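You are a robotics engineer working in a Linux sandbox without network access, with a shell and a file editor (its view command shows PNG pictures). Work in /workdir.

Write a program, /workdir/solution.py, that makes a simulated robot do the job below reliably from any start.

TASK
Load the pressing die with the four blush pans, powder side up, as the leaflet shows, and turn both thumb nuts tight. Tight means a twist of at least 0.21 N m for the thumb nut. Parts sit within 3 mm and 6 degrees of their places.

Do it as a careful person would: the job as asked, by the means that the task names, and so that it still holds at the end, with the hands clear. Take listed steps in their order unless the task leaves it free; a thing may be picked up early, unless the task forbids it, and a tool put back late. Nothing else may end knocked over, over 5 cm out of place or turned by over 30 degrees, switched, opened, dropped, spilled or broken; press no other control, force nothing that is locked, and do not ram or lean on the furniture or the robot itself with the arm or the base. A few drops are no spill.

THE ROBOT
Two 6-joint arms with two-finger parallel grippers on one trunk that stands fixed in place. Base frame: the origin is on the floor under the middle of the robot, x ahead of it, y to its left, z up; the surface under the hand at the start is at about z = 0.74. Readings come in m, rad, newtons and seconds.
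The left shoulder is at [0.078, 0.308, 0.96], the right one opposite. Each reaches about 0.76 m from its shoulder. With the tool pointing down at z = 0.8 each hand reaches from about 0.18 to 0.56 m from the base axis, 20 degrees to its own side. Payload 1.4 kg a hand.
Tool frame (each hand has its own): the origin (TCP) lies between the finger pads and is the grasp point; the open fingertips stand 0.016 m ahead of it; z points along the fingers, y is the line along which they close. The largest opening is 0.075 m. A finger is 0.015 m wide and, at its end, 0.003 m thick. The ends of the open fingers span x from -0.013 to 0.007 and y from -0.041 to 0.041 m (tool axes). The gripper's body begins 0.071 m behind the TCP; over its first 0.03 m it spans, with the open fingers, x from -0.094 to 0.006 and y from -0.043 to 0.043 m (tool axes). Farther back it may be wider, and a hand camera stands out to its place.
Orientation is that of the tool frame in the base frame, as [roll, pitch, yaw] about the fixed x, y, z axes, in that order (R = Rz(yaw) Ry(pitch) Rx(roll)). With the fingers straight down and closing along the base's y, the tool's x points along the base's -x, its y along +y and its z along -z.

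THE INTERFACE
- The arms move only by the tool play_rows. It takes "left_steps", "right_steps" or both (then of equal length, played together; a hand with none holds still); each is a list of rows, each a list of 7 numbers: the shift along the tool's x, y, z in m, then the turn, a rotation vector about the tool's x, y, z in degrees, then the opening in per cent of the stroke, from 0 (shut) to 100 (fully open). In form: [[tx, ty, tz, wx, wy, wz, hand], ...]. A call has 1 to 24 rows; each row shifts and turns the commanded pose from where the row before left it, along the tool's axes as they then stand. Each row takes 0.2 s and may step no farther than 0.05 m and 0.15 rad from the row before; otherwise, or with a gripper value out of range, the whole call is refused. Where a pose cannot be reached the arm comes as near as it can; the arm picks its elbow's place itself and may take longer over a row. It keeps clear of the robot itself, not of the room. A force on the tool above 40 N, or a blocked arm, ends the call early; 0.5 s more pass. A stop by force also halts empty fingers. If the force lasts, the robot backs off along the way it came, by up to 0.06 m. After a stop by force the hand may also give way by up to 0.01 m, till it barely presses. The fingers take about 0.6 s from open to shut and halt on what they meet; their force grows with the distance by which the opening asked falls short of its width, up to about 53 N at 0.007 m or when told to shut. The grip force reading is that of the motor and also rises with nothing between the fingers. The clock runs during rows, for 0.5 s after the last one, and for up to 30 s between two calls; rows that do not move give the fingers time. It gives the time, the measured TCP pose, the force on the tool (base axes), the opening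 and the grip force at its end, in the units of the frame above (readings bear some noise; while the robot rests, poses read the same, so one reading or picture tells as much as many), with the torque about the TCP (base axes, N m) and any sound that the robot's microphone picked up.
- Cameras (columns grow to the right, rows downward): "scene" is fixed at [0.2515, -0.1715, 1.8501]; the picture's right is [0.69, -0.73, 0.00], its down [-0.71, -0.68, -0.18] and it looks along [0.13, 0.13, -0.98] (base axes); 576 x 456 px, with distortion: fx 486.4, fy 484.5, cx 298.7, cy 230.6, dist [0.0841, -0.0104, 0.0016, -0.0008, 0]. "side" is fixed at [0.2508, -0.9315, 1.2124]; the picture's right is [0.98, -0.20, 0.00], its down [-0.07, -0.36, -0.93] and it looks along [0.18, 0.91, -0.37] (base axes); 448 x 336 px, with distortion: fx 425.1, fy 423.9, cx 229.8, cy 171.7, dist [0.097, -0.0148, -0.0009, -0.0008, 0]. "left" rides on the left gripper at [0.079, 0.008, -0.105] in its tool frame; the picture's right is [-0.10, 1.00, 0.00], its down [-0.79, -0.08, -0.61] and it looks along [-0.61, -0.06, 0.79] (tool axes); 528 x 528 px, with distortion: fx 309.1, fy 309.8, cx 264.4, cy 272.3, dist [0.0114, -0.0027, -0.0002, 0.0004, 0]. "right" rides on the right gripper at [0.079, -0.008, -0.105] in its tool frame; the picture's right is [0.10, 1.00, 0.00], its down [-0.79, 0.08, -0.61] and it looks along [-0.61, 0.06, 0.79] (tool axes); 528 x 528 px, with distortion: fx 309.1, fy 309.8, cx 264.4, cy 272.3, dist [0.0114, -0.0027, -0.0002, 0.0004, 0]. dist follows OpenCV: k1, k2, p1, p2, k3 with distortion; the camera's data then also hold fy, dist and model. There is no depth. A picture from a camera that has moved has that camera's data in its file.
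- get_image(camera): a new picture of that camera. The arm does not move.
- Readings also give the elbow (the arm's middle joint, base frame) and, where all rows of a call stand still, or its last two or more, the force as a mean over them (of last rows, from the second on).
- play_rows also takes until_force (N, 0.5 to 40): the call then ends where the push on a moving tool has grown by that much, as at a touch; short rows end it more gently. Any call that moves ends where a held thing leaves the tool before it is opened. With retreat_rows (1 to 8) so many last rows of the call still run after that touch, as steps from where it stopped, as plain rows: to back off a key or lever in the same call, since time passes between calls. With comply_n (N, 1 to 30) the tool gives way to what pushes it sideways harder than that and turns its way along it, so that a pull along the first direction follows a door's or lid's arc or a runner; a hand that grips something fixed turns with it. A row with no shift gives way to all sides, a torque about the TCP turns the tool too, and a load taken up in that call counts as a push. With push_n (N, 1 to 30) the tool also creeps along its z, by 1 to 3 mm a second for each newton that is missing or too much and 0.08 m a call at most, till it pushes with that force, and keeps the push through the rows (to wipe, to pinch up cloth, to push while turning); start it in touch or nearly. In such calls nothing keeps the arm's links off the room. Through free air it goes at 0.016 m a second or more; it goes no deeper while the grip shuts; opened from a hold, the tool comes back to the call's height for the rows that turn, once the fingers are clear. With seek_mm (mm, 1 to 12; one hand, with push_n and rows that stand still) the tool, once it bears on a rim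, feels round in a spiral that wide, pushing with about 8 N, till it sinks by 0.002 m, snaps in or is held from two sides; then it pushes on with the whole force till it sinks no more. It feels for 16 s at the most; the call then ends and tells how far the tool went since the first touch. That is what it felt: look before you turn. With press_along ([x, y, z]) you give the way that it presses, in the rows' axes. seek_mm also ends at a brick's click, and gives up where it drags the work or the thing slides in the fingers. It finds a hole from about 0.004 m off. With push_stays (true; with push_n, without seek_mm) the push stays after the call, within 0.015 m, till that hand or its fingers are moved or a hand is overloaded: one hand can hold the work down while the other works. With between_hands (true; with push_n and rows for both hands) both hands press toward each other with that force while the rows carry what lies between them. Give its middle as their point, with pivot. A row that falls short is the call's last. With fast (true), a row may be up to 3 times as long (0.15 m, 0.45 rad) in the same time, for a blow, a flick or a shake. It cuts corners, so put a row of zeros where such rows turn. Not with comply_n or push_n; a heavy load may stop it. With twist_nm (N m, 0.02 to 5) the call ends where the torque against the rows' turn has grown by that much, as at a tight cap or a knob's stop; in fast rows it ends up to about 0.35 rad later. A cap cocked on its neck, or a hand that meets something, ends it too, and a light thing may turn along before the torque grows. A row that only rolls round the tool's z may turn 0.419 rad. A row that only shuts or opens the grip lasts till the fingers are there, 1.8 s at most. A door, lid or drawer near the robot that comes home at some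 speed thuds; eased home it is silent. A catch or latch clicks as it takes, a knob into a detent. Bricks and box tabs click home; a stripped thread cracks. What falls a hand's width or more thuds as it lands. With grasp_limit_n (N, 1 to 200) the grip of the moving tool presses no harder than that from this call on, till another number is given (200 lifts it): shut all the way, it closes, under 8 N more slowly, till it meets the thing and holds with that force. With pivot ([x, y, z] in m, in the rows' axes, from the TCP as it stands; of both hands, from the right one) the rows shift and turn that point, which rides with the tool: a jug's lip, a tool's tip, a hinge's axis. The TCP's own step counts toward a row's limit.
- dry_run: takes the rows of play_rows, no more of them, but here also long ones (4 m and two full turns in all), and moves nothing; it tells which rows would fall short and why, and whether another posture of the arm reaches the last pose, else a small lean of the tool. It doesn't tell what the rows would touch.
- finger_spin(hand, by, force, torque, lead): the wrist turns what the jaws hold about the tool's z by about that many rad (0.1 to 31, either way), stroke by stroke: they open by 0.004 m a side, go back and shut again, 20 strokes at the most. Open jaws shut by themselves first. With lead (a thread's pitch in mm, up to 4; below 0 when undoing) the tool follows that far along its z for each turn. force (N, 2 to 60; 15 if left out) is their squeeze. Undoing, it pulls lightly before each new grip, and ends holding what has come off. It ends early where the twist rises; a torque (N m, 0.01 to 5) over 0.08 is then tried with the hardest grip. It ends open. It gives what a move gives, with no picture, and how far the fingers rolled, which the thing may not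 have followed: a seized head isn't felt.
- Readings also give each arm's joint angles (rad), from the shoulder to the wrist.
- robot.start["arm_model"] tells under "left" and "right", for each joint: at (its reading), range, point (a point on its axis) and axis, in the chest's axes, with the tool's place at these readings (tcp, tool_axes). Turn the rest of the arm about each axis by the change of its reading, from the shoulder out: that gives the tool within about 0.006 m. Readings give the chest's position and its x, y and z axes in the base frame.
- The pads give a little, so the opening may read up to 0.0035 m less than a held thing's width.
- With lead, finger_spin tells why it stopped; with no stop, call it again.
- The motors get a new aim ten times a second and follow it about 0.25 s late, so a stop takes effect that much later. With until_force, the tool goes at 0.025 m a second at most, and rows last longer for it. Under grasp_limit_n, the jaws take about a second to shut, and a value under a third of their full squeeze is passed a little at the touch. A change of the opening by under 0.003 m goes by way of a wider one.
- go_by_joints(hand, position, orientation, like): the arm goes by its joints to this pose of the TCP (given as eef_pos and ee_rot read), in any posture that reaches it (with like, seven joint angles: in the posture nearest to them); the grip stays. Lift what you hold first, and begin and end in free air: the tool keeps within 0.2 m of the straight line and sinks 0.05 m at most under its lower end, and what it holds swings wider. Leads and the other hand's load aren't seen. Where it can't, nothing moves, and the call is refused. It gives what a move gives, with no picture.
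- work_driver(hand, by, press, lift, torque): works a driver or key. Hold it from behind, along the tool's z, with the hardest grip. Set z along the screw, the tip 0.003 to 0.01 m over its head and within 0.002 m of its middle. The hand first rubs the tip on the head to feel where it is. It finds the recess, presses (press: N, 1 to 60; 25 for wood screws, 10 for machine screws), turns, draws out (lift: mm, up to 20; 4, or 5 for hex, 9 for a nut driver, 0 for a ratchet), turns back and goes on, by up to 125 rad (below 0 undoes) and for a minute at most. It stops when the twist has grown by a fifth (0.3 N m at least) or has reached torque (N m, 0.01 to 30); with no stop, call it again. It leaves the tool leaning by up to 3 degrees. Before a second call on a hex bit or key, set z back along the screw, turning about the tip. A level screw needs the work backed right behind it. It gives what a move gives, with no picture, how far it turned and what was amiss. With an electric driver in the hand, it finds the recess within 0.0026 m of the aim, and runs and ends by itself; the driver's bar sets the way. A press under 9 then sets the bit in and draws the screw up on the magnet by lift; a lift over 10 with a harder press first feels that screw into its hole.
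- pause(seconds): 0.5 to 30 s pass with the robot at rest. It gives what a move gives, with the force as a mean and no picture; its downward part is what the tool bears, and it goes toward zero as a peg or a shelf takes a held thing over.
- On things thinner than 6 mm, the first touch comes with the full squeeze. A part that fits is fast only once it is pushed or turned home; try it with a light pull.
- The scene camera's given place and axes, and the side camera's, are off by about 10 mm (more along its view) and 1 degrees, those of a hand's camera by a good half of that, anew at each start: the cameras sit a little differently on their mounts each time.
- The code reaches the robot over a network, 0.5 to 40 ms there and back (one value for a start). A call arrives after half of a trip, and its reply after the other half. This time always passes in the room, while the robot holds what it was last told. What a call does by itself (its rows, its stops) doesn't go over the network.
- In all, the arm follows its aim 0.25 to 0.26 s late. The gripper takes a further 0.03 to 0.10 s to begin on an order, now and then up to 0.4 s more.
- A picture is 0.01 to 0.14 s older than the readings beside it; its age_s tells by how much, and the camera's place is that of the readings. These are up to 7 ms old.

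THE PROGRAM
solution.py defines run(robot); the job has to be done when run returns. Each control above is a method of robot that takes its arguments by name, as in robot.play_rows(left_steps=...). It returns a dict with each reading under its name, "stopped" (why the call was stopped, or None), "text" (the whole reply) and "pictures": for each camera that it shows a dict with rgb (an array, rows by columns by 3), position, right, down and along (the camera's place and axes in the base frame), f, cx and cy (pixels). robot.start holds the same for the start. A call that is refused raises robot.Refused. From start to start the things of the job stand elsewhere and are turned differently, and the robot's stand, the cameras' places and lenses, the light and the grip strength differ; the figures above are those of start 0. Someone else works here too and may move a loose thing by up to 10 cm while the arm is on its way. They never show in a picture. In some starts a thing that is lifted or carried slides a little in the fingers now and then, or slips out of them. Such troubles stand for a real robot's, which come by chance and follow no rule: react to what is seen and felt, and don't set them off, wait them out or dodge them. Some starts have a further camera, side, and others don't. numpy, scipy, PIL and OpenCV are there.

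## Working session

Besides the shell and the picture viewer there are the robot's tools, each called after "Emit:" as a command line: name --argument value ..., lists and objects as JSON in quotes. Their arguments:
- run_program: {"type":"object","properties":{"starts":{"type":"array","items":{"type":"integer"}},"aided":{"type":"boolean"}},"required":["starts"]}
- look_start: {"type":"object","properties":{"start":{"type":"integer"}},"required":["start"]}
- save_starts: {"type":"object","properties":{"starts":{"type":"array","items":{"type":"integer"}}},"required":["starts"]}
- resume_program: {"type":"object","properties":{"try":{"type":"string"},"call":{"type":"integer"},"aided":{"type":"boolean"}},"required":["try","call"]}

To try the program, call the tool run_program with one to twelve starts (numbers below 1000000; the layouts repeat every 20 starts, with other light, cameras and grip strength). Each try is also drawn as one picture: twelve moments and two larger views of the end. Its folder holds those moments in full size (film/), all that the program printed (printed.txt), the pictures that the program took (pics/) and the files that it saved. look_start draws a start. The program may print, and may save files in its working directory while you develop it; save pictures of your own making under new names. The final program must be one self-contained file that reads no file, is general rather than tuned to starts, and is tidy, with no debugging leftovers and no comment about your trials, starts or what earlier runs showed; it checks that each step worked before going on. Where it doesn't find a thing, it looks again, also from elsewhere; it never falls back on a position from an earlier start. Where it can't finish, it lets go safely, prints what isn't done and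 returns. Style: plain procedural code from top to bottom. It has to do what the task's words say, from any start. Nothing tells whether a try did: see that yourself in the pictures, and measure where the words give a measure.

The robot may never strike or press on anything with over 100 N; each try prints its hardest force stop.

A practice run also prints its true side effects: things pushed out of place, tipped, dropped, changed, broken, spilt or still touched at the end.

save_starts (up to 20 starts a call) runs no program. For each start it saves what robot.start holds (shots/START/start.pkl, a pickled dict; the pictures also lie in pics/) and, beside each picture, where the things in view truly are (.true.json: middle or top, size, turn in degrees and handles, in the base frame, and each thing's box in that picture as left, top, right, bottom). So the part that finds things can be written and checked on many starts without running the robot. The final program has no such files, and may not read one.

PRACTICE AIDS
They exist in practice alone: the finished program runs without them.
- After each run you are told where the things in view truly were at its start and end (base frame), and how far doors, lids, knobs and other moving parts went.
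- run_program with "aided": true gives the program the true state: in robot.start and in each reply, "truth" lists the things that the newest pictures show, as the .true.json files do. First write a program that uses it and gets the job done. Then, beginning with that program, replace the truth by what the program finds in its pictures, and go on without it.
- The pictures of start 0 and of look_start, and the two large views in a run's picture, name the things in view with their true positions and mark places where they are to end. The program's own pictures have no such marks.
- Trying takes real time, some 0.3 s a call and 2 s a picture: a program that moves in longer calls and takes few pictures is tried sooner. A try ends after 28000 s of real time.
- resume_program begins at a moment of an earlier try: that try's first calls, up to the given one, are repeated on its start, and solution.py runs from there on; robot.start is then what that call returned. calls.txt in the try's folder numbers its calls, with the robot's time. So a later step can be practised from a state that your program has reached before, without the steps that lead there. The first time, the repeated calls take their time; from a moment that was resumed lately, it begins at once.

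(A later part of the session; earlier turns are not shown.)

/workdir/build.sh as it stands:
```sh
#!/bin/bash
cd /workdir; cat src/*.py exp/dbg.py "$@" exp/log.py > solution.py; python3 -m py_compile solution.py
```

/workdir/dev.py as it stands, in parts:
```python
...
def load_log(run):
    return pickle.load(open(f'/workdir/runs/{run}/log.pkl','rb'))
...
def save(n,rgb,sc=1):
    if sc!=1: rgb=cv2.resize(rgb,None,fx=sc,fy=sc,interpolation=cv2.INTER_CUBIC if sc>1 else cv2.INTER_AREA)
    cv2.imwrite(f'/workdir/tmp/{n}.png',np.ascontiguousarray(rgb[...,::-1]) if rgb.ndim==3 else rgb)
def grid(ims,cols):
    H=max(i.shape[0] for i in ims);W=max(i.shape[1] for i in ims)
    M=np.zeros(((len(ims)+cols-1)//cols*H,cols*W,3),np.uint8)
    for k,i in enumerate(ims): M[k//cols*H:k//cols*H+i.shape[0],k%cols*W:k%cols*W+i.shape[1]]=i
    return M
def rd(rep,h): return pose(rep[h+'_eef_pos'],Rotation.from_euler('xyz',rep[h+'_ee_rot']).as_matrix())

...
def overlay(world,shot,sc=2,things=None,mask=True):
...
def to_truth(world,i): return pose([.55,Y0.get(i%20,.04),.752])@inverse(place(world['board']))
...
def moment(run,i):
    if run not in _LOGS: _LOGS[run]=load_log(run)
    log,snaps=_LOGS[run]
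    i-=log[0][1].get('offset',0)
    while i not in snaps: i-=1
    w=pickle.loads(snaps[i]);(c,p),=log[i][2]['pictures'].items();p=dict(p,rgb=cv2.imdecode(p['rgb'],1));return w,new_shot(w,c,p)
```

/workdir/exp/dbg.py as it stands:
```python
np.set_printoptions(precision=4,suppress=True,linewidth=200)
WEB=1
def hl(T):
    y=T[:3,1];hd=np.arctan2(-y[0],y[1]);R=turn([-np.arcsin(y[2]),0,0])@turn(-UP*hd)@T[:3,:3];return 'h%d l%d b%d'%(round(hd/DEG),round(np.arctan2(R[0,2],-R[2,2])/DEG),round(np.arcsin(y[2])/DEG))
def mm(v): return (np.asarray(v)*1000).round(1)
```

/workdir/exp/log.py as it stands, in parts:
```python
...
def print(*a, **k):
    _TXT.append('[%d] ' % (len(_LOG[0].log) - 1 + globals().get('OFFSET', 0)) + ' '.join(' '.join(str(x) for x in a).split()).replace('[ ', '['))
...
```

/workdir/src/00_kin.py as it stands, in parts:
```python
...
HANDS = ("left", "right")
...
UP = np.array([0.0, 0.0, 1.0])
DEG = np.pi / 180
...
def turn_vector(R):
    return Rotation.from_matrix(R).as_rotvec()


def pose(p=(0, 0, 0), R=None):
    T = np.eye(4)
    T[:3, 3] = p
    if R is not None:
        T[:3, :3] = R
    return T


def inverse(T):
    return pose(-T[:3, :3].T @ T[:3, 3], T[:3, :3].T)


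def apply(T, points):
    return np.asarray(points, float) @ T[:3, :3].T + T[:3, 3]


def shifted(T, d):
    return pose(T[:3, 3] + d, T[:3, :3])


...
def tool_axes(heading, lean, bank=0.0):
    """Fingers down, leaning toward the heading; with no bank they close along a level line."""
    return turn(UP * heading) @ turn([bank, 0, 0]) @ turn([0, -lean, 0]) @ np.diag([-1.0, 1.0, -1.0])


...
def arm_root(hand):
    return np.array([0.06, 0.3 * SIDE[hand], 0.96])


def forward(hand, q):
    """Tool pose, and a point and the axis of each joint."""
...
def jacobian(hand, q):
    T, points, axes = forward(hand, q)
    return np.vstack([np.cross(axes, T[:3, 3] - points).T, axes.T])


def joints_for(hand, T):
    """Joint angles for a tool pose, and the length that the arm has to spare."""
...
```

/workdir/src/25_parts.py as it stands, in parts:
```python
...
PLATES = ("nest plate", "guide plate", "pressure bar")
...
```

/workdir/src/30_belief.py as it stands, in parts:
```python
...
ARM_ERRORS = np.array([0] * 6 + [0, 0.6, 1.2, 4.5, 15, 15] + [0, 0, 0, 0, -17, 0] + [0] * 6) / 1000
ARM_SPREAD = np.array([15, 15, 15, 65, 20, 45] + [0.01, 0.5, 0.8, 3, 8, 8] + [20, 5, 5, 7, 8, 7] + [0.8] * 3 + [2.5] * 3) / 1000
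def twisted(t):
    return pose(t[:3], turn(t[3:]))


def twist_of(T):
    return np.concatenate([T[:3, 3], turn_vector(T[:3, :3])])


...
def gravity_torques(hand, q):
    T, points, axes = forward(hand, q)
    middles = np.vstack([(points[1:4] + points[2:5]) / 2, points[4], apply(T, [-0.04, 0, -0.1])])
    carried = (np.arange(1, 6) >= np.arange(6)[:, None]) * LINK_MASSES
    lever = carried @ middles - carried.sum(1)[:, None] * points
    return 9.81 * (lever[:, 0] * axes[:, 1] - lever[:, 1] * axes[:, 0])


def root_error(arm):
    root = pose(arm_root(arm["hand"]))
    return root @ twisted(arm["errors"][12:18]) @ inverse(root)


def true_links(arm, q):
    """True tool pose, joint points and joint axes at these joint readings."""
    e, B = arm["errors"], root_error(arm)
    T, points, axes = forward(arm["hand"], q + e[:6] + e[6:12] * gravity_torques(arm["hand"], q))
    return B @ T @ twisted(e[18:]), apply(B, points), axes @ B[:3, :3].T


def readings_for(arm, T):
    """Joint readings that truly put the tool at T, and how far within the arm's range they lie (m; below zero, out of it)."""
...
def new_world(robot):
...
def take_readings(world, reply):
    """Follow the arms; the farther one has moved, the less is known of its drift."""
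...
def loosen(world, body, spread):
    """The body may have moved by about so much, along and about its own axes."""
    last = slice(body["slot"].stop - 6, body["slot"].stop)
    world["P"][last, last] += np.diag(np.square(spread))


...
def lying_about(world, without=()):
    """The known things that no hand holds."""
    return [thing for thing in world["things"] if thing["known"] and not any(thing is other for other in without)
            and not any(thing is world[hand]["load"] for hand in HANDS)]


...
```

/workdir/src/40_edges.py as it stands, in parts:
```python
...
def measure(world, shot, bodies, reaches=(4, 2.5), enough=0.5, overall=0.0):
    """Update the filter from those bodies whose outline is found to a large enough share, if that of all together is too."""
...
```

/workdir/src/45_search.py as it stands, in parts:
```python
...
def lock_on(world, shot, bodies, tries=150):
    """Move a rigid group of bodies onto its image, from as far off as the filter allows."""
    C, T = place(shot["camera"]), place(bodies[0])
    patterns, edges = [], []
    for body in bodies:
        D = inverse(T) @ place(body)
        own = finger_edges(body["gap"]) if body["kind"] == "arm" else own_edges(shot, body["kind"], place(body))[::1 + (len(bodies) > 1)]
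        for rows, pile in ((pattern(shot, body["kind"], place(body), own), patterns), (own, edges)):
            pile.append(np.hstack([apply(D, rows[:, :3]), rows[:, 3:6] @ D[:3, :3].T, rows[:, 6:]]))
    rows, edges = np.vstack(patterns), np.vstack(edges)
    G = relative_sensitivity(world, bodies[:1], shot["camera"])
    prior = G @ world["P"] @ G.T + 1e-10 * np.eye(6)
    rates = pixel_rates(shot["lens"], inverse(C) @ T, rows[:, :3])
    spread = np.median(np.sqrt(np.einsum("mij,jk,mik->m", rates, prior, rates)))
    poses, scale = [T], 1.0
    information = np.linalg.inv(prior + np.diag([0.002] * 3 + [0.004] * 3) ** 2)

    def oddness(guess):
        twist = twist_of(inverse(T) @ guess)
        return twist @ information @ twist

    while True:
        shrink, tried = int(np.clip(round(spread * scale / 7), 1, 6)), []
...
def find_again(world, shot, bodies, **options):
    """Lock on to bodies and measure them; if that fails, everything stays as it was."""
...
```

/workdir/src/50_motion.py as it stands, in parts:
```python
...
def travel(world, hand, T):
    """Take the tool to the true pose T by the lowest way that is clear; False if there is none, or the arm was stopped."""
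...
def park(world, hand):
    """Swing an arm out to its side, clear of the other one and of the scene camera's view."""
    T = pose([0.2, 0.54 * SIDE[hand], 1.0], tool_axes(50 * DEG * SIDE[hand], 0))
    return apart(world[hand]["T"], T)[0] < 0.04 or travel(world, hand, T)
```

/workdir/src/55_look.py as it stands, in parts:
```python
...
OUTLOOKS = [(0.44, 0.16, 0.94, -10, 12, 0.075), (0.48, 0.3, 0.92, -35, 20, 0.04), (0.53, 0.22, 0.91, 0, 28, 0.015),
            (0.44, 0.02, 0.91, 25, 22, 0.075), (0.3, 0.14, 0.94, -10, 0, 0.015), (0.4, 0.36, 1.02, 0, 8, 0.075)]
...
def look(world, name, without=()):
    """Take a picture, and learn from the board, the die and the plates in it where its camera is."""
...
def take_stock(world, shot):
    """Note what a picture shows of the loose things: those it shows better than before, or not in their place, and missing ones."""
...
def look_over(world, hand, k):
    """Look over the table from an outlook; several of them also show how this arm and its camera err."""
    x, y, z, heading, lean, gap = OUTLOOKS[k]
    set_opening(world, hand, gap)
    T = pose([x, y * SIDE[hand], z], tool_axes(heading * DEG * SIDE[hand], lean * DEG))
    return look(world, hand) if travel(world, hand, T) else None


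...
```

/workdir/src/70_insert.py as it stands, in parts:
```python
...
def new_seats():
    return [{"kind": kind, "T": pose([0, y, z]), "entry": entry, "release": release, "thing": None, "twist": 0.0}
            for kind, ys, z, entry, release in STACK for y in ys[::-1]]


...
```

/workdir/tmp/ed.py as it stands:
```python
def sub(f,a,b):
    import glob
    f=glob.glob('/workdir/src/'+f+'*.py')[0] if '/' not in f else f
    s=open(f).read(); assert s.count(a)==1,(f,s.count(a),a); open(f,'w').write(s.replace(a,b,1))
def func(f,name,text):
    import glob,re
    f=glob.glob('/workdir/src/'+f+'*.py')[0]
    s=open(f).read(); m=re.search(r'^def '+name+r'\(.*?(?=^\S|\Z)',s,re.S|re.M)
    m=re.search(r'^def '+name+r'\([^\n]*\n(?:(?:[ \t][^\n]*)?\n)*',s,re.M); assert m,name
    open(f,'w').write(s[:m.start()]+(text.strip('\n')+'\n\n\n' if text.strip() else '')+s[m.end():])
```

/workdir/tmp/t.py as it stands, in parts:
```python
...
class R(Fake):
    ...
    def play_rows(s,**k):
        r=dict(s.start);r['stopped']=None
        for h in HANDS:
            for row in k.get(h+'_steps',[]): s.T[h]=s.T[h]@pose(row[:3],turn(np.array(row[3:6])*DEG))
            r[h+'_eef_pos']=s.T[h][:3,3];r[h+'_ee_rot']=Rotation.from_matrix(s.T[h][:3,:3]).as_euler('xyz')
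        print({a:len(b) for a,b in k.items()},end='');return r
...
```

```bash
cd /workdir && export OMP_NUM_THREADS=1; cat > tmp/t1.py <<'E'
exec(open('/workdir/dev.py').read())
log,snaps=load_log('026_start61')
for i in (520,571,573):
    print(i,[l[:330] for l in log[i][2]['text'].split('\n') if not l.startswith(('left','chest','clock','truth'))][:12])
print(np.round(log[571][1]['right_steps'],4))
for i in (572,577):
    w,sh=moment('026_start61',i);arm=w['right'];T0=arm['T'].copy();q=arm['q']
    loosen(w,arm,[.015]*3+[.05]*3)
    marks=[t for t in lying_about(w) if t['kind'] in ('board','die',*PLATES)]
    ok=find_again(w,sh,marks,reaches=(7,4,2.5),overall=.55);T1=arm['T'].copy()
    w,sh=moment('026_start61',i)
    print(ok,mm(T1[:3,3]-T0[:3,3]),mm(turn_vector(T1[:3,:3]@T0[:3,:3].T)),q.round(3),readings_for(w['right'],T1))
E
python3 tmp/t1.py
```

```text
520 ['right_eef_pos: [0.5469, -0.0495, 0.8665]', 'right_ee_rot: [-3.116, 0.365, -1.874]', 'right_wrist_force: [-10.1, -5.4, 1.7]', 'right_wrist_torque: [0.02, -0.01, 0.0]', 'right_finger_gap: 0.027', 'right_gripper_force: 49.9', 'right_joint angles: [0.457, 1.182, 0.0, 0.436, 1.25, 1.328, -0.773]', 'right_elbow: [0.2971, -0.1829, 1.0601]', "right joints allow a turn about the tool's z of: [0.0, -1.222]", 'stops so far: 1, the hardest at 40 N', 'stopped in row 2 (right hand): the force on the tool passed its limit at 40 N (the readings are from after the stop); the commanded pose is now the measured one']
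571 ['right_eef_pos: [0.55, -0.0281, 0.9111]', 'right_ee_rot: [2.965, 0.539, 2.321]', 'right_wrist_force: [-1.7, -1.7, -1.2]', 'right_wrist_torque: [0.15, -0.2, 0.02]', 'right_finger_gap: 0.0397', 'right_gripper_force: 0.0', 'right_joint angles: [0.579, 1.136, 0.0, 0.379, 1.33, 2.058, 1.276]', 'right_elbow: [0.2771, -0.158, 1.0709]', "right joints allow a turn about the tool's z of: [0.698, 0.0]", 'stops so far: 1, the hardest at 40 N']
573 ['right_eef_pos: [0.5459, -0.0304, 0.9022]', 'right_ee_rot: [2.998, 0.534, 2.339]', 'right_wrist_force: [-14.0, -10.6, -5.7]', 'right_mean force: [-7.65, -5.72, -3.45]', 'right_wrist_torque: [0.14, -0.21, 0.02]', 'right_finger_gap: 0.0397', 'right_gripper_force: 0.2', 'right_joint angles: [0.579, 1.136, 0.0, 0.408, 1.33, 2.058, 1.276]', 'right_elbow: [0.2771, -0.158, 1.0709]', "right joints allow a turn about the tool's z of: [0.698, 0.0]", 'stops so far: 1, the hardest at 40 N']
[[-0.0013  0.0004 -0.0067  0.0007  0.0192  0.0008 52.3179]
 [-0.0013  0.0004 -0.0066 -0.0013  0.0161  0.0024 52.3179]
 [-0.0013  0.0004 -0.0066 -0.0014  0.0162  0.0024 52.3179]
 [-0.0013  0.0004 -0.0066 -0.0014  0.0162  0.0025 52.3179]
 [-0.0013  0.0004 -0.0066 -0.0016  0.0161  0.0026 52.3179]
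 [ 0.      0.      0.      0.      0.      0.     52.3179]]
False [0. 0. 0.] [0. 0. 0.] [0.579 1.134 0.382 1.328 2.058 1.276] (array([0.5791, 1.1341, 0.382 , 1.3279, 2.0578, 1.2764]), np.float64(-0.004702566693182943))
False [0. 0. 0.] [0. 0. 0.] [0.58  1.133 0.414 1.325 2.058 1.276] (array([0.5799, 1.1332, 0.4141, 1.3253, 2.0578, 1.2759]), np.float64(-0.00404995500554412))
```

```bash
cd /workdir && export OMP_NUM_THREADS=1; cat > tmp/t1.py <<'E'
exec(open('/workdir/dev.py').read())
log,snaps=load_log('026_start61')
for i in (572,574,575,577):
    print(i,log[i][2]['pictures']['right'].get('age_s'),np.round(log[i][2]['pictures']['right']['position'],4),[(t['name'][:9],t.get('box') or t.get('boxes')) for t in log[i][2]['truth'] if 'nut' in t['name']], [k for k in log[i][2] if k not in('text','truth','pictures')])
print(log[572][2]['text'][:600])
for i in (570,571,573):
    print(apply(rd(log[i][2],'right'),[0.0793, -0.008, -0.1048]))
print(apply(rd(log[564][2],'right'),[0.0793, -0.008, -0.1048]),log[565][2]['pictures']['right']['position'])
E
python3 tmp/t1.py
```

```text
572 0.046 [0.4487 0.043  0.9573] [('thumb nut', None), ('thumb nut', None)] ['stopped', 'taken']
574 0.024 [0.4459 0.0413 0.9496] [('thumb nut', None), ('thumb nut', None)] ['stopped', 'taken']
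575 0.022 [0.4459 0.0413 0.9497] [('thumb nut', None), ('thumb nut', None)] ['stopped', 'taken']
577 0.038 [0.4459 0.0413 0.9496] [('thumb nut', None), ('thumb nut', None)] ['stopped', 'taken']
taken
[0.4424 0.0265 0.9272]
[0.4488 0.042  0.9577]
[0.4457 0.0403 0.9501]
[ 0.5649 -0.1761  0.9139] [ 0.5646 -0.175   0.9135]
```

```bash
cd /workdir && export OMP_NUM_THREADS=1; cat > tmp/t1.py <<'E'
exec(open('/workdir/dev.py').read())
ims=[]
for i in (572,577):
    best=None
    for seed in range(4):
        w,sh=moment('026_start61',i);arm=w['right'];T0=arm['T'].copy();q=arm['q'];w['random']=np.random.default_rng(seed)
        loosen(w,arm,[.012]*3+[.05]*3)
        marks=[t for t in lying_about(w) if t['kind'] in ('board','die',*PLATES)]
        ok=lock_on(w,sh,marks,tries=900) and measure(w,sh,marks,reaches=(7,4,2.5),overall=.55)
        if ok: break
    T1=arm['T'].copy();ims.append(overlay(w,sh,1)[::-1,::-1])
    w,sh=moment('026_start61',i)
    f=lambda d: twist_of(inverse(true_links(w['right'],q+d)[0])@T1)*[1,1,1,.2,.2,.2]
    d=least_squares(lambda d:np.r_[f(d),.003*d],np.zeros(6)).x
    print(ok,seed,mm(T1[:3,3]-T0[:3,3]),mm(turn_vector(T1[:3,:3]@T0[:3,:3].T)),q.round(3),mm(d))
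save('a',grid(ims,2))
E
python3 tmp/t1.py
```

```text
False 3 [0. 0. 0.] [0. 0. 0.] [0.579 1.134 0.382 1.328 2.058 1.276] [0. 0. 0. 0. 0. 0.]
False 3 [0. 0. 0.] [0. 0. 0.] [0.58  1.133 0.414 1.325 2.058 1.276] [0. 0. 0. 0. 0. 0.]
```

```bash
cd /workdir && export OMP_NUM_THREADS=1; cat > tmp/t1.py <<'E'
exec(open('/workdir/dev.py').read())
log,snaps=load_log('026_start61')
print(log[577][2]['truth'][0])
w,sh=moment('026_start61',577)
save('a',np.hstack([overlay(w,sh,2,mask=False)[::-1,::-1][400:]]))
E
python3 tmp/t1.py
```

```text
{'name': 'nest plate', 'centre': [0.545, 0.041, 0.777], 'size': [0.224, 0.05, 0.006], 'yaw': 90.0, 'tilt': 0, 'foot_top_z': [0.774, 0.78]}
```

View /workdir/tmp/a.png

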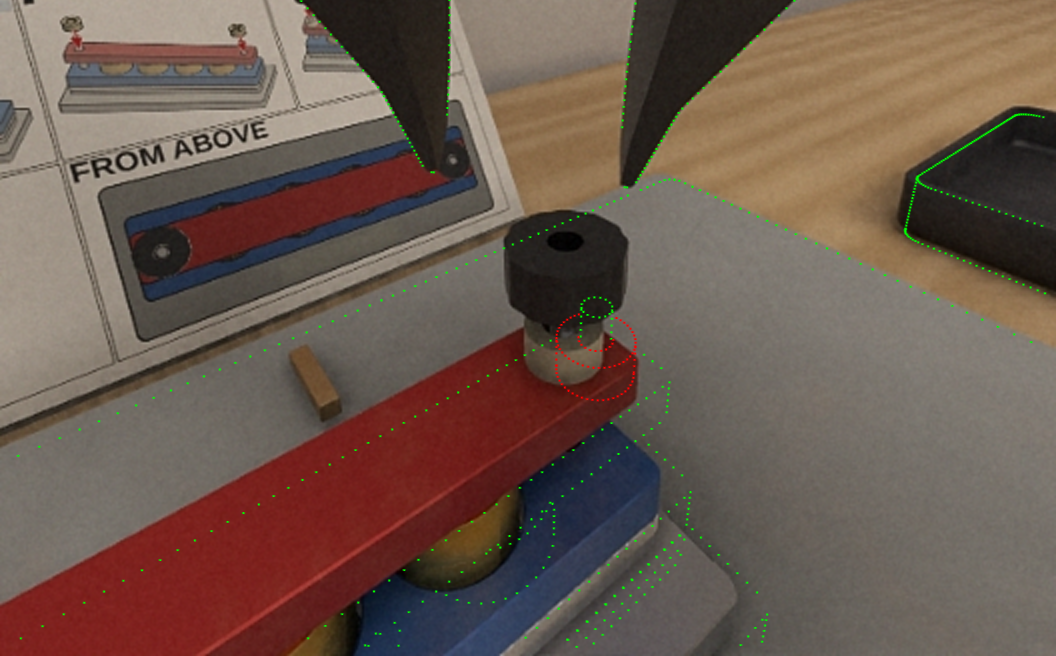

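```bash
cd /workdir && export OMP_NUM_THREADS=1; python3 - <<'E'
exec(open('tmp/ed.py').read())
sub('45','''    rows, edges = np.vstack(patterns), np.vstack(edges)
''','''    rows, edges = np.vstack(patterns), np.vstack(edges)
    local = apply(inverse(C) @ T, rows[:, :3])
    rows = rows[np.abs(local[:, :2]).max(1) < local[:, 2]]
    if len(rows) < 14:
        return False
''')
E
cat > tmp/t1.py <<'E'
exec(open('/workdir/dev.py').read())
ims=[]
for run,hand,i in [('026_start61','right',k) for k in (509,525,530,572,574,577)]+[('026_start78','left',k) for k in (616,618,619,628,642,677)]:
    best=None
    for seed in range(4):
        w,sh=moment(run,i);arm=w[hand];T0=arm['T'].copy();q=arm['q'];w['random']=np.random.default_rng(seed)
        loosen(w,arm,[.003*(1+seed)]*3+[.009*(1+seed)]*3)
        marks=[t for t in lying_about(w) if t['kind'] in ('board','die',*PLATES)]
        ok=find_again(w,sh,marks,reaches=(7,4,2.5),overall=.55)
        if ok: break
    T1=arm['T'].copy();ims.append(overlay(w,sh,1)[::-1,::-1])
    w,sh=moment(run,i)
    f=lambda d: twist_of(inverse(true_links(w[hand],q+d)[0])@T1)*[1,1,1,.2,.2,.2]
    d=least_squares(lambda d:np.r_[f(d),.01*d],np.zeros(6)).x
    print(i,ok,seed,mm(T1[:3,3]-T0[:3,3]),mm(turn_vector(T1[:3,:3]@T0[:3,:3].T)),q.round(2),mm(d).round())
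save('a',grid(ims,2))
E
python3 tmp/t1.py
```

```text
509 True 0 [-5.7 -4.6 -4.4] [-10.4  12.1  -2.8] [ 0.45  1.09  0.56  1.21  1.33 -0.78] [ -2. -35.  83. -31.   4.  -0.]
525 True 0 [-14.5  -9.5 -14.7] [-17.9  32.3  -1.1] [0.48 1.11 0.39 1.31 1.76 0.66] [  -3. -117.  282. -123.    1.   -2.]
530 True 0 [3.6 4.2 8.8] [  4.9 -19.5  -3.1] [0.49 0.94 0.67 1.19 1.56 0.04] [  6.  17. -65.  27.   7.   7.]
572 False 3 [0. 0. 0.] [0. 0. 0.] [0.58 1.13 0.38 1.33 2.06 1.28] [0. 0. 0. 0. 0. 0.]
574 False 3 [0. 0. 0.] [0. 0. 0.] [0.58 1.13 0.42 1.32 2.06 1.28] [0. 0. 0. 0. 0. 0.]
577 False 3 [0. 0. 0.] [0. 0. 0.] [0.58 1.13 0.41 1.33 2.06 1.28] [0. 0. 0. 0. 0. 0.]
616 False 3 [0. 0. 0.] [0. 0. 0.] [0.32 0.96 0.84 1.12 1.78 1.14] [0. 0. 0. 0. 0. 0.]
618 False 3 [0. 0. 0.] [0. 0. 0.] [0.32 0.96 0.84 1.12 1.78 1.14] [0. 0. 0. 0. 0. 0.]
619 False 3 [0. 0. 0.] [0. 0. 0.] [0.32 0.96 0.84 1.12 1.78 1.14] [0. 0. 0. 0. 0. 0.]
628 False 3 [0. 0. 0.] [0. 0. 0.] [0.32 0.87 1.03 1.07 1.79 1.13] [0. 0. 0. 0. 0. 0.]
642 False 3 [0. 0. 0.] [0. 0. 0.] [0.33 0.86 1.05 1.06 1.8  1.13] [0. 0. 0. 0. 0. 0.]
677 False 3 [0. 0. 0.] [0. 0. 0.] [0.32 0.95 0.86 1.2  1.76 1.13] [0. 0. 0. 0. 0. 0.]
```

```bash
cd /workdir && export OMP_NUM_THREADS=1; cat > tmp/t_sp.py <<'E'
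exec(open('/workdir/dev.py').read())
import matplotlib; matplotlib.use('Agg'); import matplotlib.pyplot as plt
E
python3 -c "import matplotlib" 2>&1; cat > tmp/t_sp.py <<'E'
exec(open('/workdir/dev.py').read())
D={}
for run in ['026_start%d'%i for i in (60,61,62,63,66,68,73,78)]+['025_start%d'%i for i in (42,45,47)]:
    log,snaps=load_log(run);n=int(run.split('start')[1]);ks=sorted(snaps);wl=pickle.loads(snaps[ks[len(ks)//2]]);A=to_truth(wl,n)
    for h in HANDS:
        rows=[]
        for i in ks:
            if log[i][1]['camera']!=h or i<28: continue
            w=pickle.loads(snaps[i])
            if (w['board'].get('match') or 0)<.7: continue
            T=to_truth(w,n)@w[h]['T'];M=A@true_links(dict(wl[h],errors=np.r_[wl[h]['errors'][:18],np.zeros(6)]),w[h]['q'])[0]
            rows.append((i,T,w[h]['read'],M))
        D[run,h]=rows
        a=np.array([(i,joints_for(h,T)[1]*1e3,joints_for(h,R)[1]*1e3,np.linalg.norm((T-M)[:3,3])*1e3) for i,T,R,M in rows])
        a=a[np.argsort(np.minimum(a[:,1],a[:,2]))]
        print(run[-2:],h[0],'off4 %d rootx %d bx %d'%(wl[h]['errors'][3]*1e3,wl[h]['errors'][12]*1e3,-A[0,3]*1e3),' '.join('%.0f/%.0f:%.1f'%tuple(r[1:]) for r in a[:14:2]),'med %.1f'%np.median(a[:,3]))
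pickle.dump(D,open('tmp/sp.pkl','wb'))
E
python3 tmp/t_sp.py
```

```text
Traceback (most recent call last):
  File "<string>", line 1, in <module>
    import matplotlib
ModuleNotFoundError: No module named 'matplotlib'
60 l off4 -45 rootx -8 bx 6 25/15:0.7 29/19:0.9 38/26:2.1 41/28:1.5 40/29:1.4 42/30:0.9 43/30:1.2 med 2.9
60 r off4 -87 rootx -15 bx 6 52/32:1.4 59/40:1.0 65/45:1.2 65/45:1.0 68/49:1.1 69/50:1.9 74/55:1.3 med 1.1
61 l off4 -6 rootx -1 bx 0 6/3:1.2 9/7:0.7 16/14:1.7 19/16:1.2 21/18:0.9 21/19:0.7 23/20:0.4 med 1.2
61 r off4 48 rootx 12 bx 0 -0/7:5.3 -0/4:7.7 0/4:8.6 0/8:5.4 1/9:4.1 1/9:4.4 2/10:4.5 med 1.4
62 l off4 -32 rootx -2 bx 3 13/6:2.3 15/8:0.7 17/10:0.8 18/13:1.4 25/18:0.6 27/19:0.5 28/20:2.1 med 1.2
62 r off4 30 rootx 11 bx 3 23/30:0.2 26/29:1.9 31/34:2.4 35/38:3.1 36/41:1.4 36/39:1.6 37/42:2.2 med 1.3
63 l off4 12 rootx 3 bx 1 -1/1:0.4 4/7:1.8 4/7:1.0 9/13:1.3 12/18:3.2 13/17:1.0 13/18:2.5 med 1.4
63 r off4 -29 rootx -4 bx 1 12/6:0.7 14/8:1.2 15/10:2.5 18/13:2.6 21/16:1.7 22/16:0.7 22/16:2.4 med 0.9
66 l off4 -1 rootx 1 bx 2 30/28:1.2 34/33:1.4 36/36:2.2 37/36:3.1 37/37:2.0 39/39:2.1 57/56:0.8 med 1.6
66 r off4 -25 rootx -4 bx 2 25/18:0.9 28/22:2.3 28/23:0.7 32/25:2.6 34/26:3.1 38/31:0.8 39/32:0.7 med 1.3
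68 l off4 -12 rootx -4 bx 2 31/27:2.4 37/32:3.0 39/36:1.1 55/51:1.1 58/54:1.1 60/55:1.5 60/56:0.8 med 1.9
68 r off4 -23 rootx -3 bx 2 29/25:1.4 38/33:1.4 38/34:0.4 40/36:0.5 43/38:0.6 45/40:1.8 46/41:2.4 med 1.0
73 l off4 5 rootx 4 bx 3 1/1:1.4 8/9:1.4 15/15:1.1 16/17:2.1 18/18:1.2 19/20:1.1 21/21:0.7 med 1.2
73 r off4 53 rootx 12 bx 3 -0/6:4.0 1/5:3.1 3/9:2.6 4/10:3.1 9/18:3.5 9/18:1.9 9/18:3.6 med 1.4
78 l off4 73 rootx 16 bx 0 -2/8:2.6 -1/9:2.6 4/16:1.2 5/17:1.5 5/18:3.0 6/18:2.9 6/18:2.9 med 1.6
78 r off4 2 rootx 0 bx 0 2/3:1.3 5/6:1.8 8/8:2.9 12/13:3.0 18/17:2.5 18/18:2.9 19/19:2.4 med 1.1
42 l off4 -30 rootx -1 bx 3 14/10:0.9 16/12:1.6 25/20:0.9 29/24:0.3 33/28:0.9 34/29:0.8 36/32:1.2 med 1.0
42 r off4 37 rootx 10 bx 3 28/33:0.6 29/34:0.5 30/35:0.3 34/35:2.1 35/37:1.4 42/46:0.4 51/59:1.9 med 0.9
45 l off4 47 rootx 8 bx 0 3/7:1.7 7/13:2.5 13/23:1.1 14/18:1.1 14/23:0.8 14/19:2.5 15/19:1.1 med 1.2
45 r off4 66 rootx 13 bx 0 1/14:1.7 4/14:4.3 7/17:1.6 7/16:1.3 13/28:1.4 16/29:0.8 19/34:1.7 med 1.4
47 l off4 29 rootx 7 bx 1 1/6:1.9 3/10:1.0 5/11:2.5 11/17:1.4 12/18:0.5 13/19:0.4 13/19:0.4 med 1.2
47 r off4 -6 rootx 2 bx 1 1/1:1.5 7/7:3.4 8/8:3.0 11/11:1.5 11/12:2.0 16/16:3.9 17/18:1.2 med 1.2
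```

```bash
cd /workdir && cat > exp/stretch.py <<'E'
def run(robot):
    world = new_world(robot); world["seats"] = new_seats()
    for hand in HANDS: park(world, hand)
    take_stock(world, look(world, "scene"))
    for k in range(len(OUTLOOKS)):
        shot = look_over(world, "right", k)
    arm = world["right"]; az = 28 * DEG; out = np.array([np.cos(az), np.sin(az), 0])
    for r in np.arange(0.7, 0.4, -0.002):
        T = pose(arm_root("right") * [1, 1, 0] + r * out + 0.885 * UP, tool_axes(az, 20 * DEG))
        if min(readings_for(arm, T)[1], joints_for("right", T)[1]) > 0.016: break
    travel(world, "right", T); look(world, "right")
    T0, R0 = arm["T"].copy(), arm["read"].copy(); c = 0
    for d in [0.005] * 2 + [0.004] * 10 + [-0.008] * 5:
        step = R0[:3, :3].T @ out * d / 2; c += d
        reply = robot.play_rows(right_steps=[[*map(float, step), 0, 0, 0, 100]] * 2 + [[0, 0, 0, 0, 0, 0, 100]] * 2)
        take_readings(world, reply); loosen(world, arm, [0.003] * 3 + [0.01] * 3)
        ok = look(world, "right")["placed"]
        f = lambda A, B: '%.1f %.1f %.0f' % ((A - B)[:3, 3] @ out * 1e3, (A - B)[2, 3] * 1e3, turn_vector(A[:3, :3] @ B[:3, :3].T) @ np.cross(out, UP) * 1e3)
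        print('X c%.0f' % (c * 1e3), 'read', f(arm["read"], R0), 'sp %.1f' % (joints_for("right", arm["read"])[1] * 1e3), '| true', f(arm["T"], T0), 'sp %.1f' % (joints_for("right", arm["T"])[1] * 1e3), ok,
              np.round(reply["right_joint angles"], 2)[[1, 3, 4]], round(arm["force"] @ out), (reply["stopped"] or '')[:60], [l[:90] for l in reply["text"].split("\n") if 'short' in l or 'reach' in l])
    park(world, "right")
E
./build.sh exp/stretch.py
```

```text
(no output)
```

Emit:
run_program --starts '[60,61]' --aided true

```text
start 60: the program ran to its end; ended at 81 s after 56 calls; force stops 0; side effects: none; picture: runs/027_start60/film.png
truly, at the start (base frame, m): nest plate middle [0.55, 0.202, 0.763], turned 0.0 degrees; guide plate middle [0.55, 0.118, 0.767], turned 0.0 degrees; pressure bar middle [0.65, -0.06, 0.766], turned -90.0 degrees; blush pan middle [0.317, -0.073, 0.745], turned -164.0 degrees; brass punch middle [0.386, -0.012, 0.753], turned 53.0 degrees; blush pan middle [0.506, -0.334, 0.757], turned -163.0 degrees; brass punch middle [0.449, -0.313, 0.765], turned -162.0 degrees; blush pan middle [0.281, -0.226, 0.745], turned -68.0 degrees; brass punch middle [0.457, -0.065, 0.765], turned 121.0 degrees; blush pan middle [0.293, -0.167, 0.745], turned -76.0 degrees; brass punch middle [0.64, -0.399, 0.756], turned -178.0 degrees; thrust collar middle [0.327, 0.062, 0.745], turned 31.0 degrees; thrust collar middle [0.668, -0.216, 0.757], turned -33.0 degrees; thumb nut middle [0.533, -0.281, 0.76], turned -18.0 degrees; thumb nut middle [0.463, -0.173, 0.76], turned -154.0 degrees; die base middle [0.545, -0.06, 0.797], turned -90.0 degrees
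truly, at the end (base frame, m): nest plate middle [0.55, 0.202, 0.763], turned 0.0 degrees; guide plate middle [0.55, 0.118, 0.767], turned 0.0 degrees; pressure bar middle [0.65, -0.06, 0.766], turned -90.0 degrees; blush pan middle [0.317, -0.073, 0.745], turned -164.0 degrees; brass punch middle [0.386, -0.012, 0.753], turned 53.0 degrees; blush pan middle [0.506, -0.334, 0.757], turned -163.0 degrees; brass punch middle [0.449, -0.313, 0.765], turned -162.0 degrees; blush pan middle [0.281, -0.226, 0.745], turned -68.0 degrees; brass punch middle [0.457, -0.065, 0.765], turned 121.0 degrees; blush pan middle [0.293, -0.167, 0.745], turned -76.0 degrees; brass punch middle [0.64, -0.399, 0.756], turned -178.0 degrees; thrust collar middle [0.327, 0.062, 0.745], turned 31.0 degrees; thrust collar middle [0.668, -0.216, 0.757], turned -33.0 degrees; thumb nut middle [0.533, -0.281, 0.76], turned -18.0 degrees; thumb nut middle [0.463, -0.173, 0.76], turned -154.0 degrees; pink face cloth middle [0.256, -0.765, 0.761], its own corners [[0.233, -0.676, 0.743], [0.288, -0.769, 0.743], [0.258, -0.873, 0.743], [0.162, -0.722, 0.743]], 33% lying open
[55] X c10 read -9.7 -7.6 11 sp 37.8 | true -10.6 -6.8 9 sp 57.0 True [0.86 1.01 0.99] 2 [] cpu 27

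start 61: the program ran to its end; ended at 84 s after 62 calls; force stops 7, the hardest at 41 N; side effects: die base is still touched; picture: runs/027_start61/film.png
truly, at the start (base frame, m): nest plate middle [0.55, 0.302, 0.763], turned 0.0 degrees; guide plate middle [0.55, 0.218, 0.767], turned 0.0 degrees; pressure bar middle [0.65, 0.04, 0.766], turned -90.0 degrees; blush pan middle [0.396, 0.011, 0.752], turned 12.0 degrees; brass punch middle [0.416, -0.295, 0.753], turned 62.0 degrees; blush pan middle [0.666, -0.154, 0.757], turned 170.0 degrees; brass punch middle [0.625, -0.29, 0.753], turned -168.0 degrees; blush pan middle [0.456, 0.015, 0.757], turned -24.0 degrees; brass punch middle [0.685, -0.289, 0.753], turned -129.0 degrees; blush pan middle [0.544, -0.214, 0.757], turned -136.0 degrees; brass punch middle [0.616, -0.228, 0.765], turned -96.0 degrees; thrust collar middle [0.407, 0.06, 0.757], turned 118.0 degrees; thrust collar middle [0.364, -0.166, 0.745], turned -79.0 degrees; thumb nut middle [0.377, -0.049, 0.748], turned -154.0 degrees; thumb nut middle [0.394, -0.238, 0.751], turned -108.0 degrees; black sock tray middle [0.485, -0.425, 0.757], turned -90.0 degrees
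truly, at the end (base frame, m): nest plate middle [0.55, 0.302, 0.763], turned 0.0 degrees; guide plate middle [0.55, 0.218, 0.767], turned 0.0 degrees; pressure bar middle [0.65, 0.04, 0.766], turned -90.0 degrees; blush pan middle [0.396, 0.011, 0.752], turned 12.0 degrees; brass punch middle [0.416, -0.295, 0.753], turned 62.0 degrees; blush pan middle [0.666, -0.154, 0.757], turned 170.0 degrees; brass punch middle [0.625, -0.29, 0.753], turned -168.0 degrees; blush pan middle [0.456, 0.015, 0.757], turned -24.0 degrees; brass punch middle [0.685, -0.289, 0.753], turned -129.0 degrees; blush pan middle [0.544, -0.214, 0.757], turned -136.0 degrees; brass punch middle [0.616, -0.228, 0.765], turned -97.0 degrees; thrust collar middle [0.407, 0.06, 0.757], turned 117.0 degrees; thrust collar middle [0.364, -0.166, 0.745], turned -79.0 degrees; thumb nut middle [0.377, -0.049, 0.748], turned -154.0 degrees; thumb nut middle [0.394, -0.238, 0.751], turned -108.0 degrees; die base middle [0.545, 0.04, 0.797], turned -90.0 degrees
[62] stopped stopped in row 4 (right hand): the force on the tool passed its limit at 40 N (the readings are from cpu 30
```

```bash
cd /workdir; for s in 60 61; do grep " X " runs/027_start$s/out.txt | cut -c8-220; done
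```

```text
c5 read 5.5 -0.4 2 sp 19.0 | true 4.5 -0.4 2 sp 38.9 True [0.97 0.78 1.12] -2 []
c10 read 10.3 -0.6 0 sp 14.0 | true 8.1 -0.9 1 sp 35.4 True [1.01 0.71 1.16] -1 []
c14 read 14.5 0.3 2 sp 10.2 | true 11.0 -0.3 3 sp 32.9 True [1.04 0.64 1.19] -1 []
c18 read 16.8 -1.8 -5 sp 7.0 | true 11.2 -3.3 -6 sp 31.7 True [1.08 0.57 1.23] 0 []
c22 read 20.3 -3.0 -7 sp 3.7 | true 13.4 -2.8 4 sp 31.7 True [1.13 0.48 1.27] 2 []
c26 read 23.3 -4.3 -10 sp 0.5 | true 5.7 -10.2 -14 sp 37.2 True [1.22 0.31 1.37] 2 []
c30 read 23.3 -4.3 -10 sp 0.5 | true 5.5 -10.1 -14 sp 37.4 True [1.22 0.32 1.35] 2 ["right hand out of reach, approached as far as the arm can: row 2 (row 2: the arm can't tak"]
c34 read 32.0 -0.6 27 sp -0.1 | true 8.9 -27.3 -73 sp 25.3 True [1.23 0.29 1.34] -1 []
c38 read 29.3 -1.1 16 sp 0.0 | true 8.1 -25.3 -75 sp 25.1 False [1.23 0.28 1.35] -1 ["right hand out of reach, approached as far as the arm can: row 1 (row 1: the arm can't tak"]
c42 read 29.9 -3.8 14 sp -0.2 | true 30.9 -5.8 -1 sp 15.1 True [1.23 0.28 1.35] -1 ["right hand out of reach, approached as far as the arm can: row 2 (row 2: the arm can't tak"]
c46 read 30.4 -2.4 20 sp 0.3 | true 34.6 0.4 17 sp 13.9 True [1.23 0.28 1.35] -1 ["right hand out of reach, approached as far as the arm can: row 2 (row 2: the arm can't tak"]
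c50 read 31.9 -4.8 21 sp -0.1 | true 31.9 -15.8 -36 sp 9.0 True [1.24 0.27 1.34] -1 []
c42 read 21.1 -6.2 9 sp 7.7 | true 15.0 -7.4 9 sp 33.1 True [1.08 0.59 1.2 ] 2 []
c34 read 15.0 -5.5 21 sp 16.1 | true 10.5 -6.6 18 sp 39.3 True [1. 0.74 1.11] -1 []
c26 read 5.8 -7.0 11 sp 22.9 | true 3.6 -6.6 10 sp 43.8 True [0.95 0.84 1.07] 3 []
c18 read -2.1 -7.6 11 sp 30.6 | true -3.3 -7.0 10 sp 50.3 True [0.9 0.93 1.03] 2 []
c10 read -9.7 -7.6 11 sp 37.8 | true -10.6 -6.8 9 sp 57.0 True [0.86 1.01 0.99] 2 []
c5 read 5.6 0.4 2 sp 19.3 | true 5.5 0.4 0 sp 11.4 True [0.96 0.78 0.99] -2 []
c10 read 10.6 0.7 -0 sp 14.0 | true 9.9 1.0 -2 sp 6.6 True [1. 0.71 1.02] -3 []
c14 read 14.0 -1.6 -6 sp 10.2 | true 12.4 -2.0 -8 sp 3.7 True [1.03 0.64 1.06] -1 []
c18 read 18.7 -0.2 -0 sp 6.7 | true 15.4 -0.7 -2 sp 1.8 True [1.08 0.56 1.09] -3 []
c22 read 22.4 -2.4 -4 sp 2.9 | true 14.1 -5.5 -9 sp 3.0 True [1.13 0.46 1.14] -2 []
c26 read 2.9 -38.7 -127 sp 2.5 | true -8.9 -42.4 -132 sp 6.2 True [1.21 0.42 1.22] -32 stopped in row 4 (right hand): the force on the tool passed []
c30 read 5.2 -38.4 -121 sp 1.7 | true -10.4 -46.7 -143 sp 5.9 True [1.21 0.42 1.21] -4 []
c34 read -8.2 -59.4 -192 sp 2.8 | true -15.6 -56.3 -177 sp 5.3 True [1.24 0.45 1.24] 2 stopped in row 2 (right hand): the force on the tool passed []
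c38 read -21.9 -84.3 -272 sp 2.2 | true -28.5 -79.6 -257 sp 3.5 False [1.3 0.43 1.28] 3 stopped in row 4 (right hand): the force on the tool passed []
c42 read -33.7 -106.3 -335 sp 2.2 | true -45.2 -103.7 -341 sp 4.2 True [1.35 0.43 1.29] 2 stopped in row 3 (right hand): the force on the tool passed []
c46 read -41.3 -121.2 -374 sp 2.3 | true -53.3 -115.9 -387 sp 2.9 True [1.37 0.45 1.29] -5 stopped in row 3 (right hand): the force on the tool passed []
c50 read -35.2 -117.5 -344 sp 3.0 | true -45.2 -108.6 -346 sp 3.6 True [1.35 0.46 1.26] 1 stopped in row 3 (right hand): the force on the tool passed []
c42 read -42.0 -112.2 -338 sp 10.5 | true -37.4 -92.1 -270 sp 11.5 True [1.25 0.64 1.18] 3 []
c34 read -51.0 -110.6 -344 sp 17.8 | true -47.0 -93.0 -287 sp 17.2 False [1.18 0.77 1.12] 2 []
c26 read -58.8 -107.5 -342 sp 25.6 | true -55.3 -91.7 -293 sp 23.8 False [1.12 0.87 1.08] 2 []
c18 read -65.5 -106.0 -344 sp 31.6 | true -65.4 -100.5 -350 sp 21.6 True [1.09 0.94 1.04] 2 []
c10 read -72.5 -103.3 -342 sp 38.5 | true -72.1 -98.1 -345 sp 29.2 True [1.04 1.02 1.01] 2 []
```

```bash
cd /workdir && export OMP_NUM_THREADS=1; cat > tmp/t_fit.py <<'E'
exec(open('/workdir/dev.py').read())
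D=pickle.load(open('tmp/sp.pkl','rb'))
if ('x60','right') not in D:
  for n,bad in ((60,range(29,41)),(61,range(25,70))):
    log,snaps=load_log('027_start%d'%n);rows=[]
    for i in sorted(snaps):
        w=pickle.loads(snaps[i])
        if log[i][1]['camera']=='right' and i>14 and w['right']['q'][2]>.3 and w['right']['T'][2,3]>.87: rows.append((i,to_truth(w,n)@w['right']['T']@w['cameras']['right']['T'],w['right']['read'],None))
    w,_=moment('026_start%d'%n,300)
    D['x%d'%n,'right']=[(i,T@inverse(w['cameras']['right']['T']),R,0) for i,T,R,_ in rows]
  pickle.dump(D,open('tmp/sp.pkl','wb'))
def model(h,q,e,lam,wt,rot):
    d=e[:6]+e[6:12]*q[1]
    if lam is None:
        return root_error(dict(hand=h,errors=e))@forward(h,q[0]+d)[0]@twisted(e[18:24])
    J=q[2]*np.r_[1,1,1,wt,wt,wt][:,None];x=np.r_[e[12:15]+rot*np.cross(e[15:18],q[3]-arm_root(h)),rot*wt*e[15:18]]
    return shifted(forward(h,q[0]+d+J.T@np.linalg.solve(J@J.T+lam**2*np.eye(6),x))[0]@twisted(e[18:24]),e[24:27])
def fit(key,*v,show=0):
    h=key[1];rows=D[key];qs=[];Ts=[]
    for r in rows+D.get(('x'+key[0][-2:],h),[]):
        q=joints_for(h,r[2])[0]
        if all(np.linalg.norm(q-o[0])>(.15 if q[2]>.8 else .03) for o in qs): qs.append((q,gravity_torques(h,q),jacobian(h,q),r[2][:3,3]));Ts.append(r[1])
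    e0=np.r_[ARM_ERRORS,0,0,0];sp=np.r_[ARM_SPREAD[:18],[.0015]*3,[.01]*3,[.0001]*3]
    def res(e): return np.array([twist_of(inverse(T)@model(h,q,e,*v))*[1,1,1,.15,.15,.15] for q,T in zip(qs,Ts)])
    s=least_squares(lambda z:np.r_[res(e0+z*sp).ravel()/.0008,z],np.zeros(27),loss='soft_l1',f_scale=2,max_nfev=12);e=e0+s.x*sp;r=np.linalg.norm(res(e),axis=1)*1e3;near=np.array([q[0][2]<.8 for q in qs])
    if show: print(mm(e).round().astype(int).tolist());print([(round(float(q[0][2]),2),round(float(x),1)) for q,x in zip(qs,r) if q[0][2]<.7])
    return '%.2f/%.2f'%(r[~near].mean(),r[near].mean() if near.any() else 0)
if __name__=='__main__':
  for key in [('026_start60','right'),('026_start61','right'),('026_start78','left'),('026_start73','right')][int(sys.argv[1])::2]:
    print(key,[(v,fit(key,*v)) for v in ((None,1,1),(.001,1,1),(.01,1,1),(.02,1,1),(.01,.2,1),(.03,1,1),(.01,1,0))],flush=True)
E
python3 tmp/t_fit.py 0 > tmp/o1.txt 2>&1 & sleep 20; python3 tmp/t_fit.py 1 > tmp/o2.txt 2>&1; wait; cat tmp/o1.txt tmp/o2.txt
```

```text
('026_start60', 'right') [((None, 1, 1), '1.40/2.98'), ((0.001, 1, 1), '4.09/6.60'), ((0.01, 1, 1), '1.42/3.07'), ((0.02, 1, 1), '1.49/3.54'), ((0.01, 0.2, 1), '1.24/2.47'), ((0.03, 1, 1), '2.00/4.83'), ((0.01, 1, 0), '1.43/3.07')]
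('026_start78', 'left') [((None, 1, 1), '1.47/1.43'), ((0.001, 1, 1), '1.37/1.41'), ((0.01, 1, 1), '1.38/1.42'), ((0.02, 1, 1), '1.43/1.49'), ((0.01, 0.2, 1), '1.38/1.35'), ((0.03, 1, 1), '1.55/1.67'), ((0.01, 1, 0), '2.19/1.59')]
('026_start61', 'right') [((None, 1, 1), '1.33/3.22'), ((0.001, 1, 1), '1.19/1.87'), ((0.01, 1, 1), '1.24/1.93'), ((0.02, 1, 1), '1.33/2.31'), ((0.01, 0.2, 1), '1.33/2.32'), ((0.03, 1, 1), '1.42/2.71'), ((0.01, 1, 0), '1.60/2.00')]
('026_start73', 'right') [((None, 1, 1), '0.97/1.11'), ((0.001, 1, 1), '0.93/0.99'), ((0.01, 1, 1), '0.93/0.99'), ((0.02, 1, 1), '0.96/1.04'), ((0.01, 0.2, 1), '0.95/1.06'), ((0.03, 1, 1), '1.03/1.17'), ((0.01, 1, 0), '2.10/1.13')]
```

```bash
cd /workdir && export OMP_NUM_THREADS=1; cat > tmp/t_fit2.py <<'E'
exec(open('/workdir/dev.py').read())
# only the stretch experiment: differences from the first pose
for n in (60,61):
    log,snaps=load_log('027_start%d'%n);rows=[]
    for i in sorted(snaps):
        w=pickle.loads(snaps[i]);a=w['right']
        if log[i][1]['camera']=='right' and i>15 and a['q'][2]>.3 and a['T'][2,3]>.87 and (w['board'].get('match') or 0)>.6 and (w['die'].get('match') or 0)>.5: rows.append((a['q'],to_truth(w,n)@a['T']@w['cameras']['right']['T']))
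    E=w['cameras']['right']['T'];w,_=moment('026_start%d'%n,120);e=w['right']['errors']
    print(n,len(rows),mm(e[12:18]))
    for lam,wt in ((.001,1),(.005,1),(.01,1),(.015,1),(.02,1),(.005,.1),(.01,.1),(.01,.2),(.01,.3),(.02,.3)):
        def res(x):
            o=[]
            for q,C in rows:
                J=jacobian('right',q)*np.r_[1,1,1,wt,wt,wt][:,None];p=forward('right',q)[0][:3,3]
                t=np.r_[x[0],e[13],e[14],wt*e[15:18]];t[:3]+=np.cross(e[15:18],p-arm_root('right'))
                d=e[:6]+e[6:12]*gravity_torques('right',q);d[2]+=x[1]
                o.append(twist_of(inverse(C@inverse(E))@forward('right',q+d+J.T@np.linalg.solve(J@J.T+lam**2*np.eye(6),t))[0])*[1,1,1,.15,.15,.15])
            o=np.array(o);return o-o.mean(0)
        s=least_squares(lambda x:np.r_[res(x).ravel(),x[1]*.05],[e[12],0]);r=np.linalg.norm(res(s.x),axis=1)
        print(lam,wt,mm(s.x),mm(r.mean()),mm(r))
E
python3 tmp/t_fit2.py
```

```text
60 14 [-15.2  -7.3   4.9  -0.1  -4.3   0.6]
0.001 1 [   1.7 -105.5] 3.5 [ 1.4  1.5  1.3  0.9  0.8  2.4  3.6 10.3 10.4 13.4  1.   0.8  0.6  1. ]
0.005 1 [ -2.2 -96.5] 3.6 [ 1.5  1.5  1.2  0.7  1.   2.5  3.9 10.2 10.3 13.7  1.3  0.9  0.7  0.8]
0.01 1 [-14.3  -7.1] 3.2 [ 0.6  0.3  0.4  0.8  1.7  2.5  5.3  7.6  7.7 13.5  1.8  0.8  0.7  0.6]
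0.015 1 [  9.9 -41.5] 3.4 [ 0.9  0.7  0.4  0.3  1.6  2.5  4.8  9.1  9.1 15.1  1.7  0.7  0.5  0.4]
0.02 1 [ 11.5 -37.2] 3.3 [ 0.8  0.6  0.4  0.2  1.3  2.5  4.7  9.2  9.3 15.   1.4  0.6  0.3  0.4]
0.005 0.1 [-14.7  -9.7] 4.0 [ 1.8  1.6  1.3  1.2  1.7  2.5  6.4  9.   9.1 13.6  1.7  1.9  2.1  2.2]
0.01 0.1 [   3.1 -102.8] 3.5 [ 1.4  1.5  1.3  0.9  0.8  2.4  3.6 10.3 10.4 13.5  1.   0.8  0.5  0.9]
0.01 0.2 [-22.3 -57. ] 4.4 [ 2.   1.9  1.8  2.   1.9  5.1  5.4 10.8 10.9 10.6  1.6  2.1  2.3  2.6]
0.01 0.3 [-20.8  24.7] 3.5 [ 1.3  1.1  0.9  0.8  0.9  4.5  5.5  7.8  7.9 11.8  1.   1.6  1.6  1.7]
0.02 0.3 [ 12.9 -57.2] 3.4 [ 1.1  1.1  1.   0.7  0.8  2.4  3.9  9.9 10.  14.3  1.   0.8  0.5  0.8]
61 0 [ 10.7   0.5   1.2   1.2 -14.3  -0.7]/workdir/tmp/t_fit2.py:18: RuntimeWarning: Mean of empty slice.
  o=np.array(o);return o-o.mean(0)
numpy/_core/_methods.py:144: RuntimeWarning: invalid value encountered in scalar divide
  ret = ret.dtype.type(ret / rcount)
Traceback (most recent call last):
  File "/workdir/tmp/t_fit2.py", line 19, in <module>
    s=least_squares(lambda x:np.r_[res(x).ravel(),x[1]*.05],[e[12],0]);r=np.linalg.norm(res(s.x),axis=1)
                                                                         ~~~~~~~~~~~~~~^^^^^^^^^^^^^^^^^
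numpy.exceptions.AxisError: axis 1 is out of bounds for array of dimension 1
```

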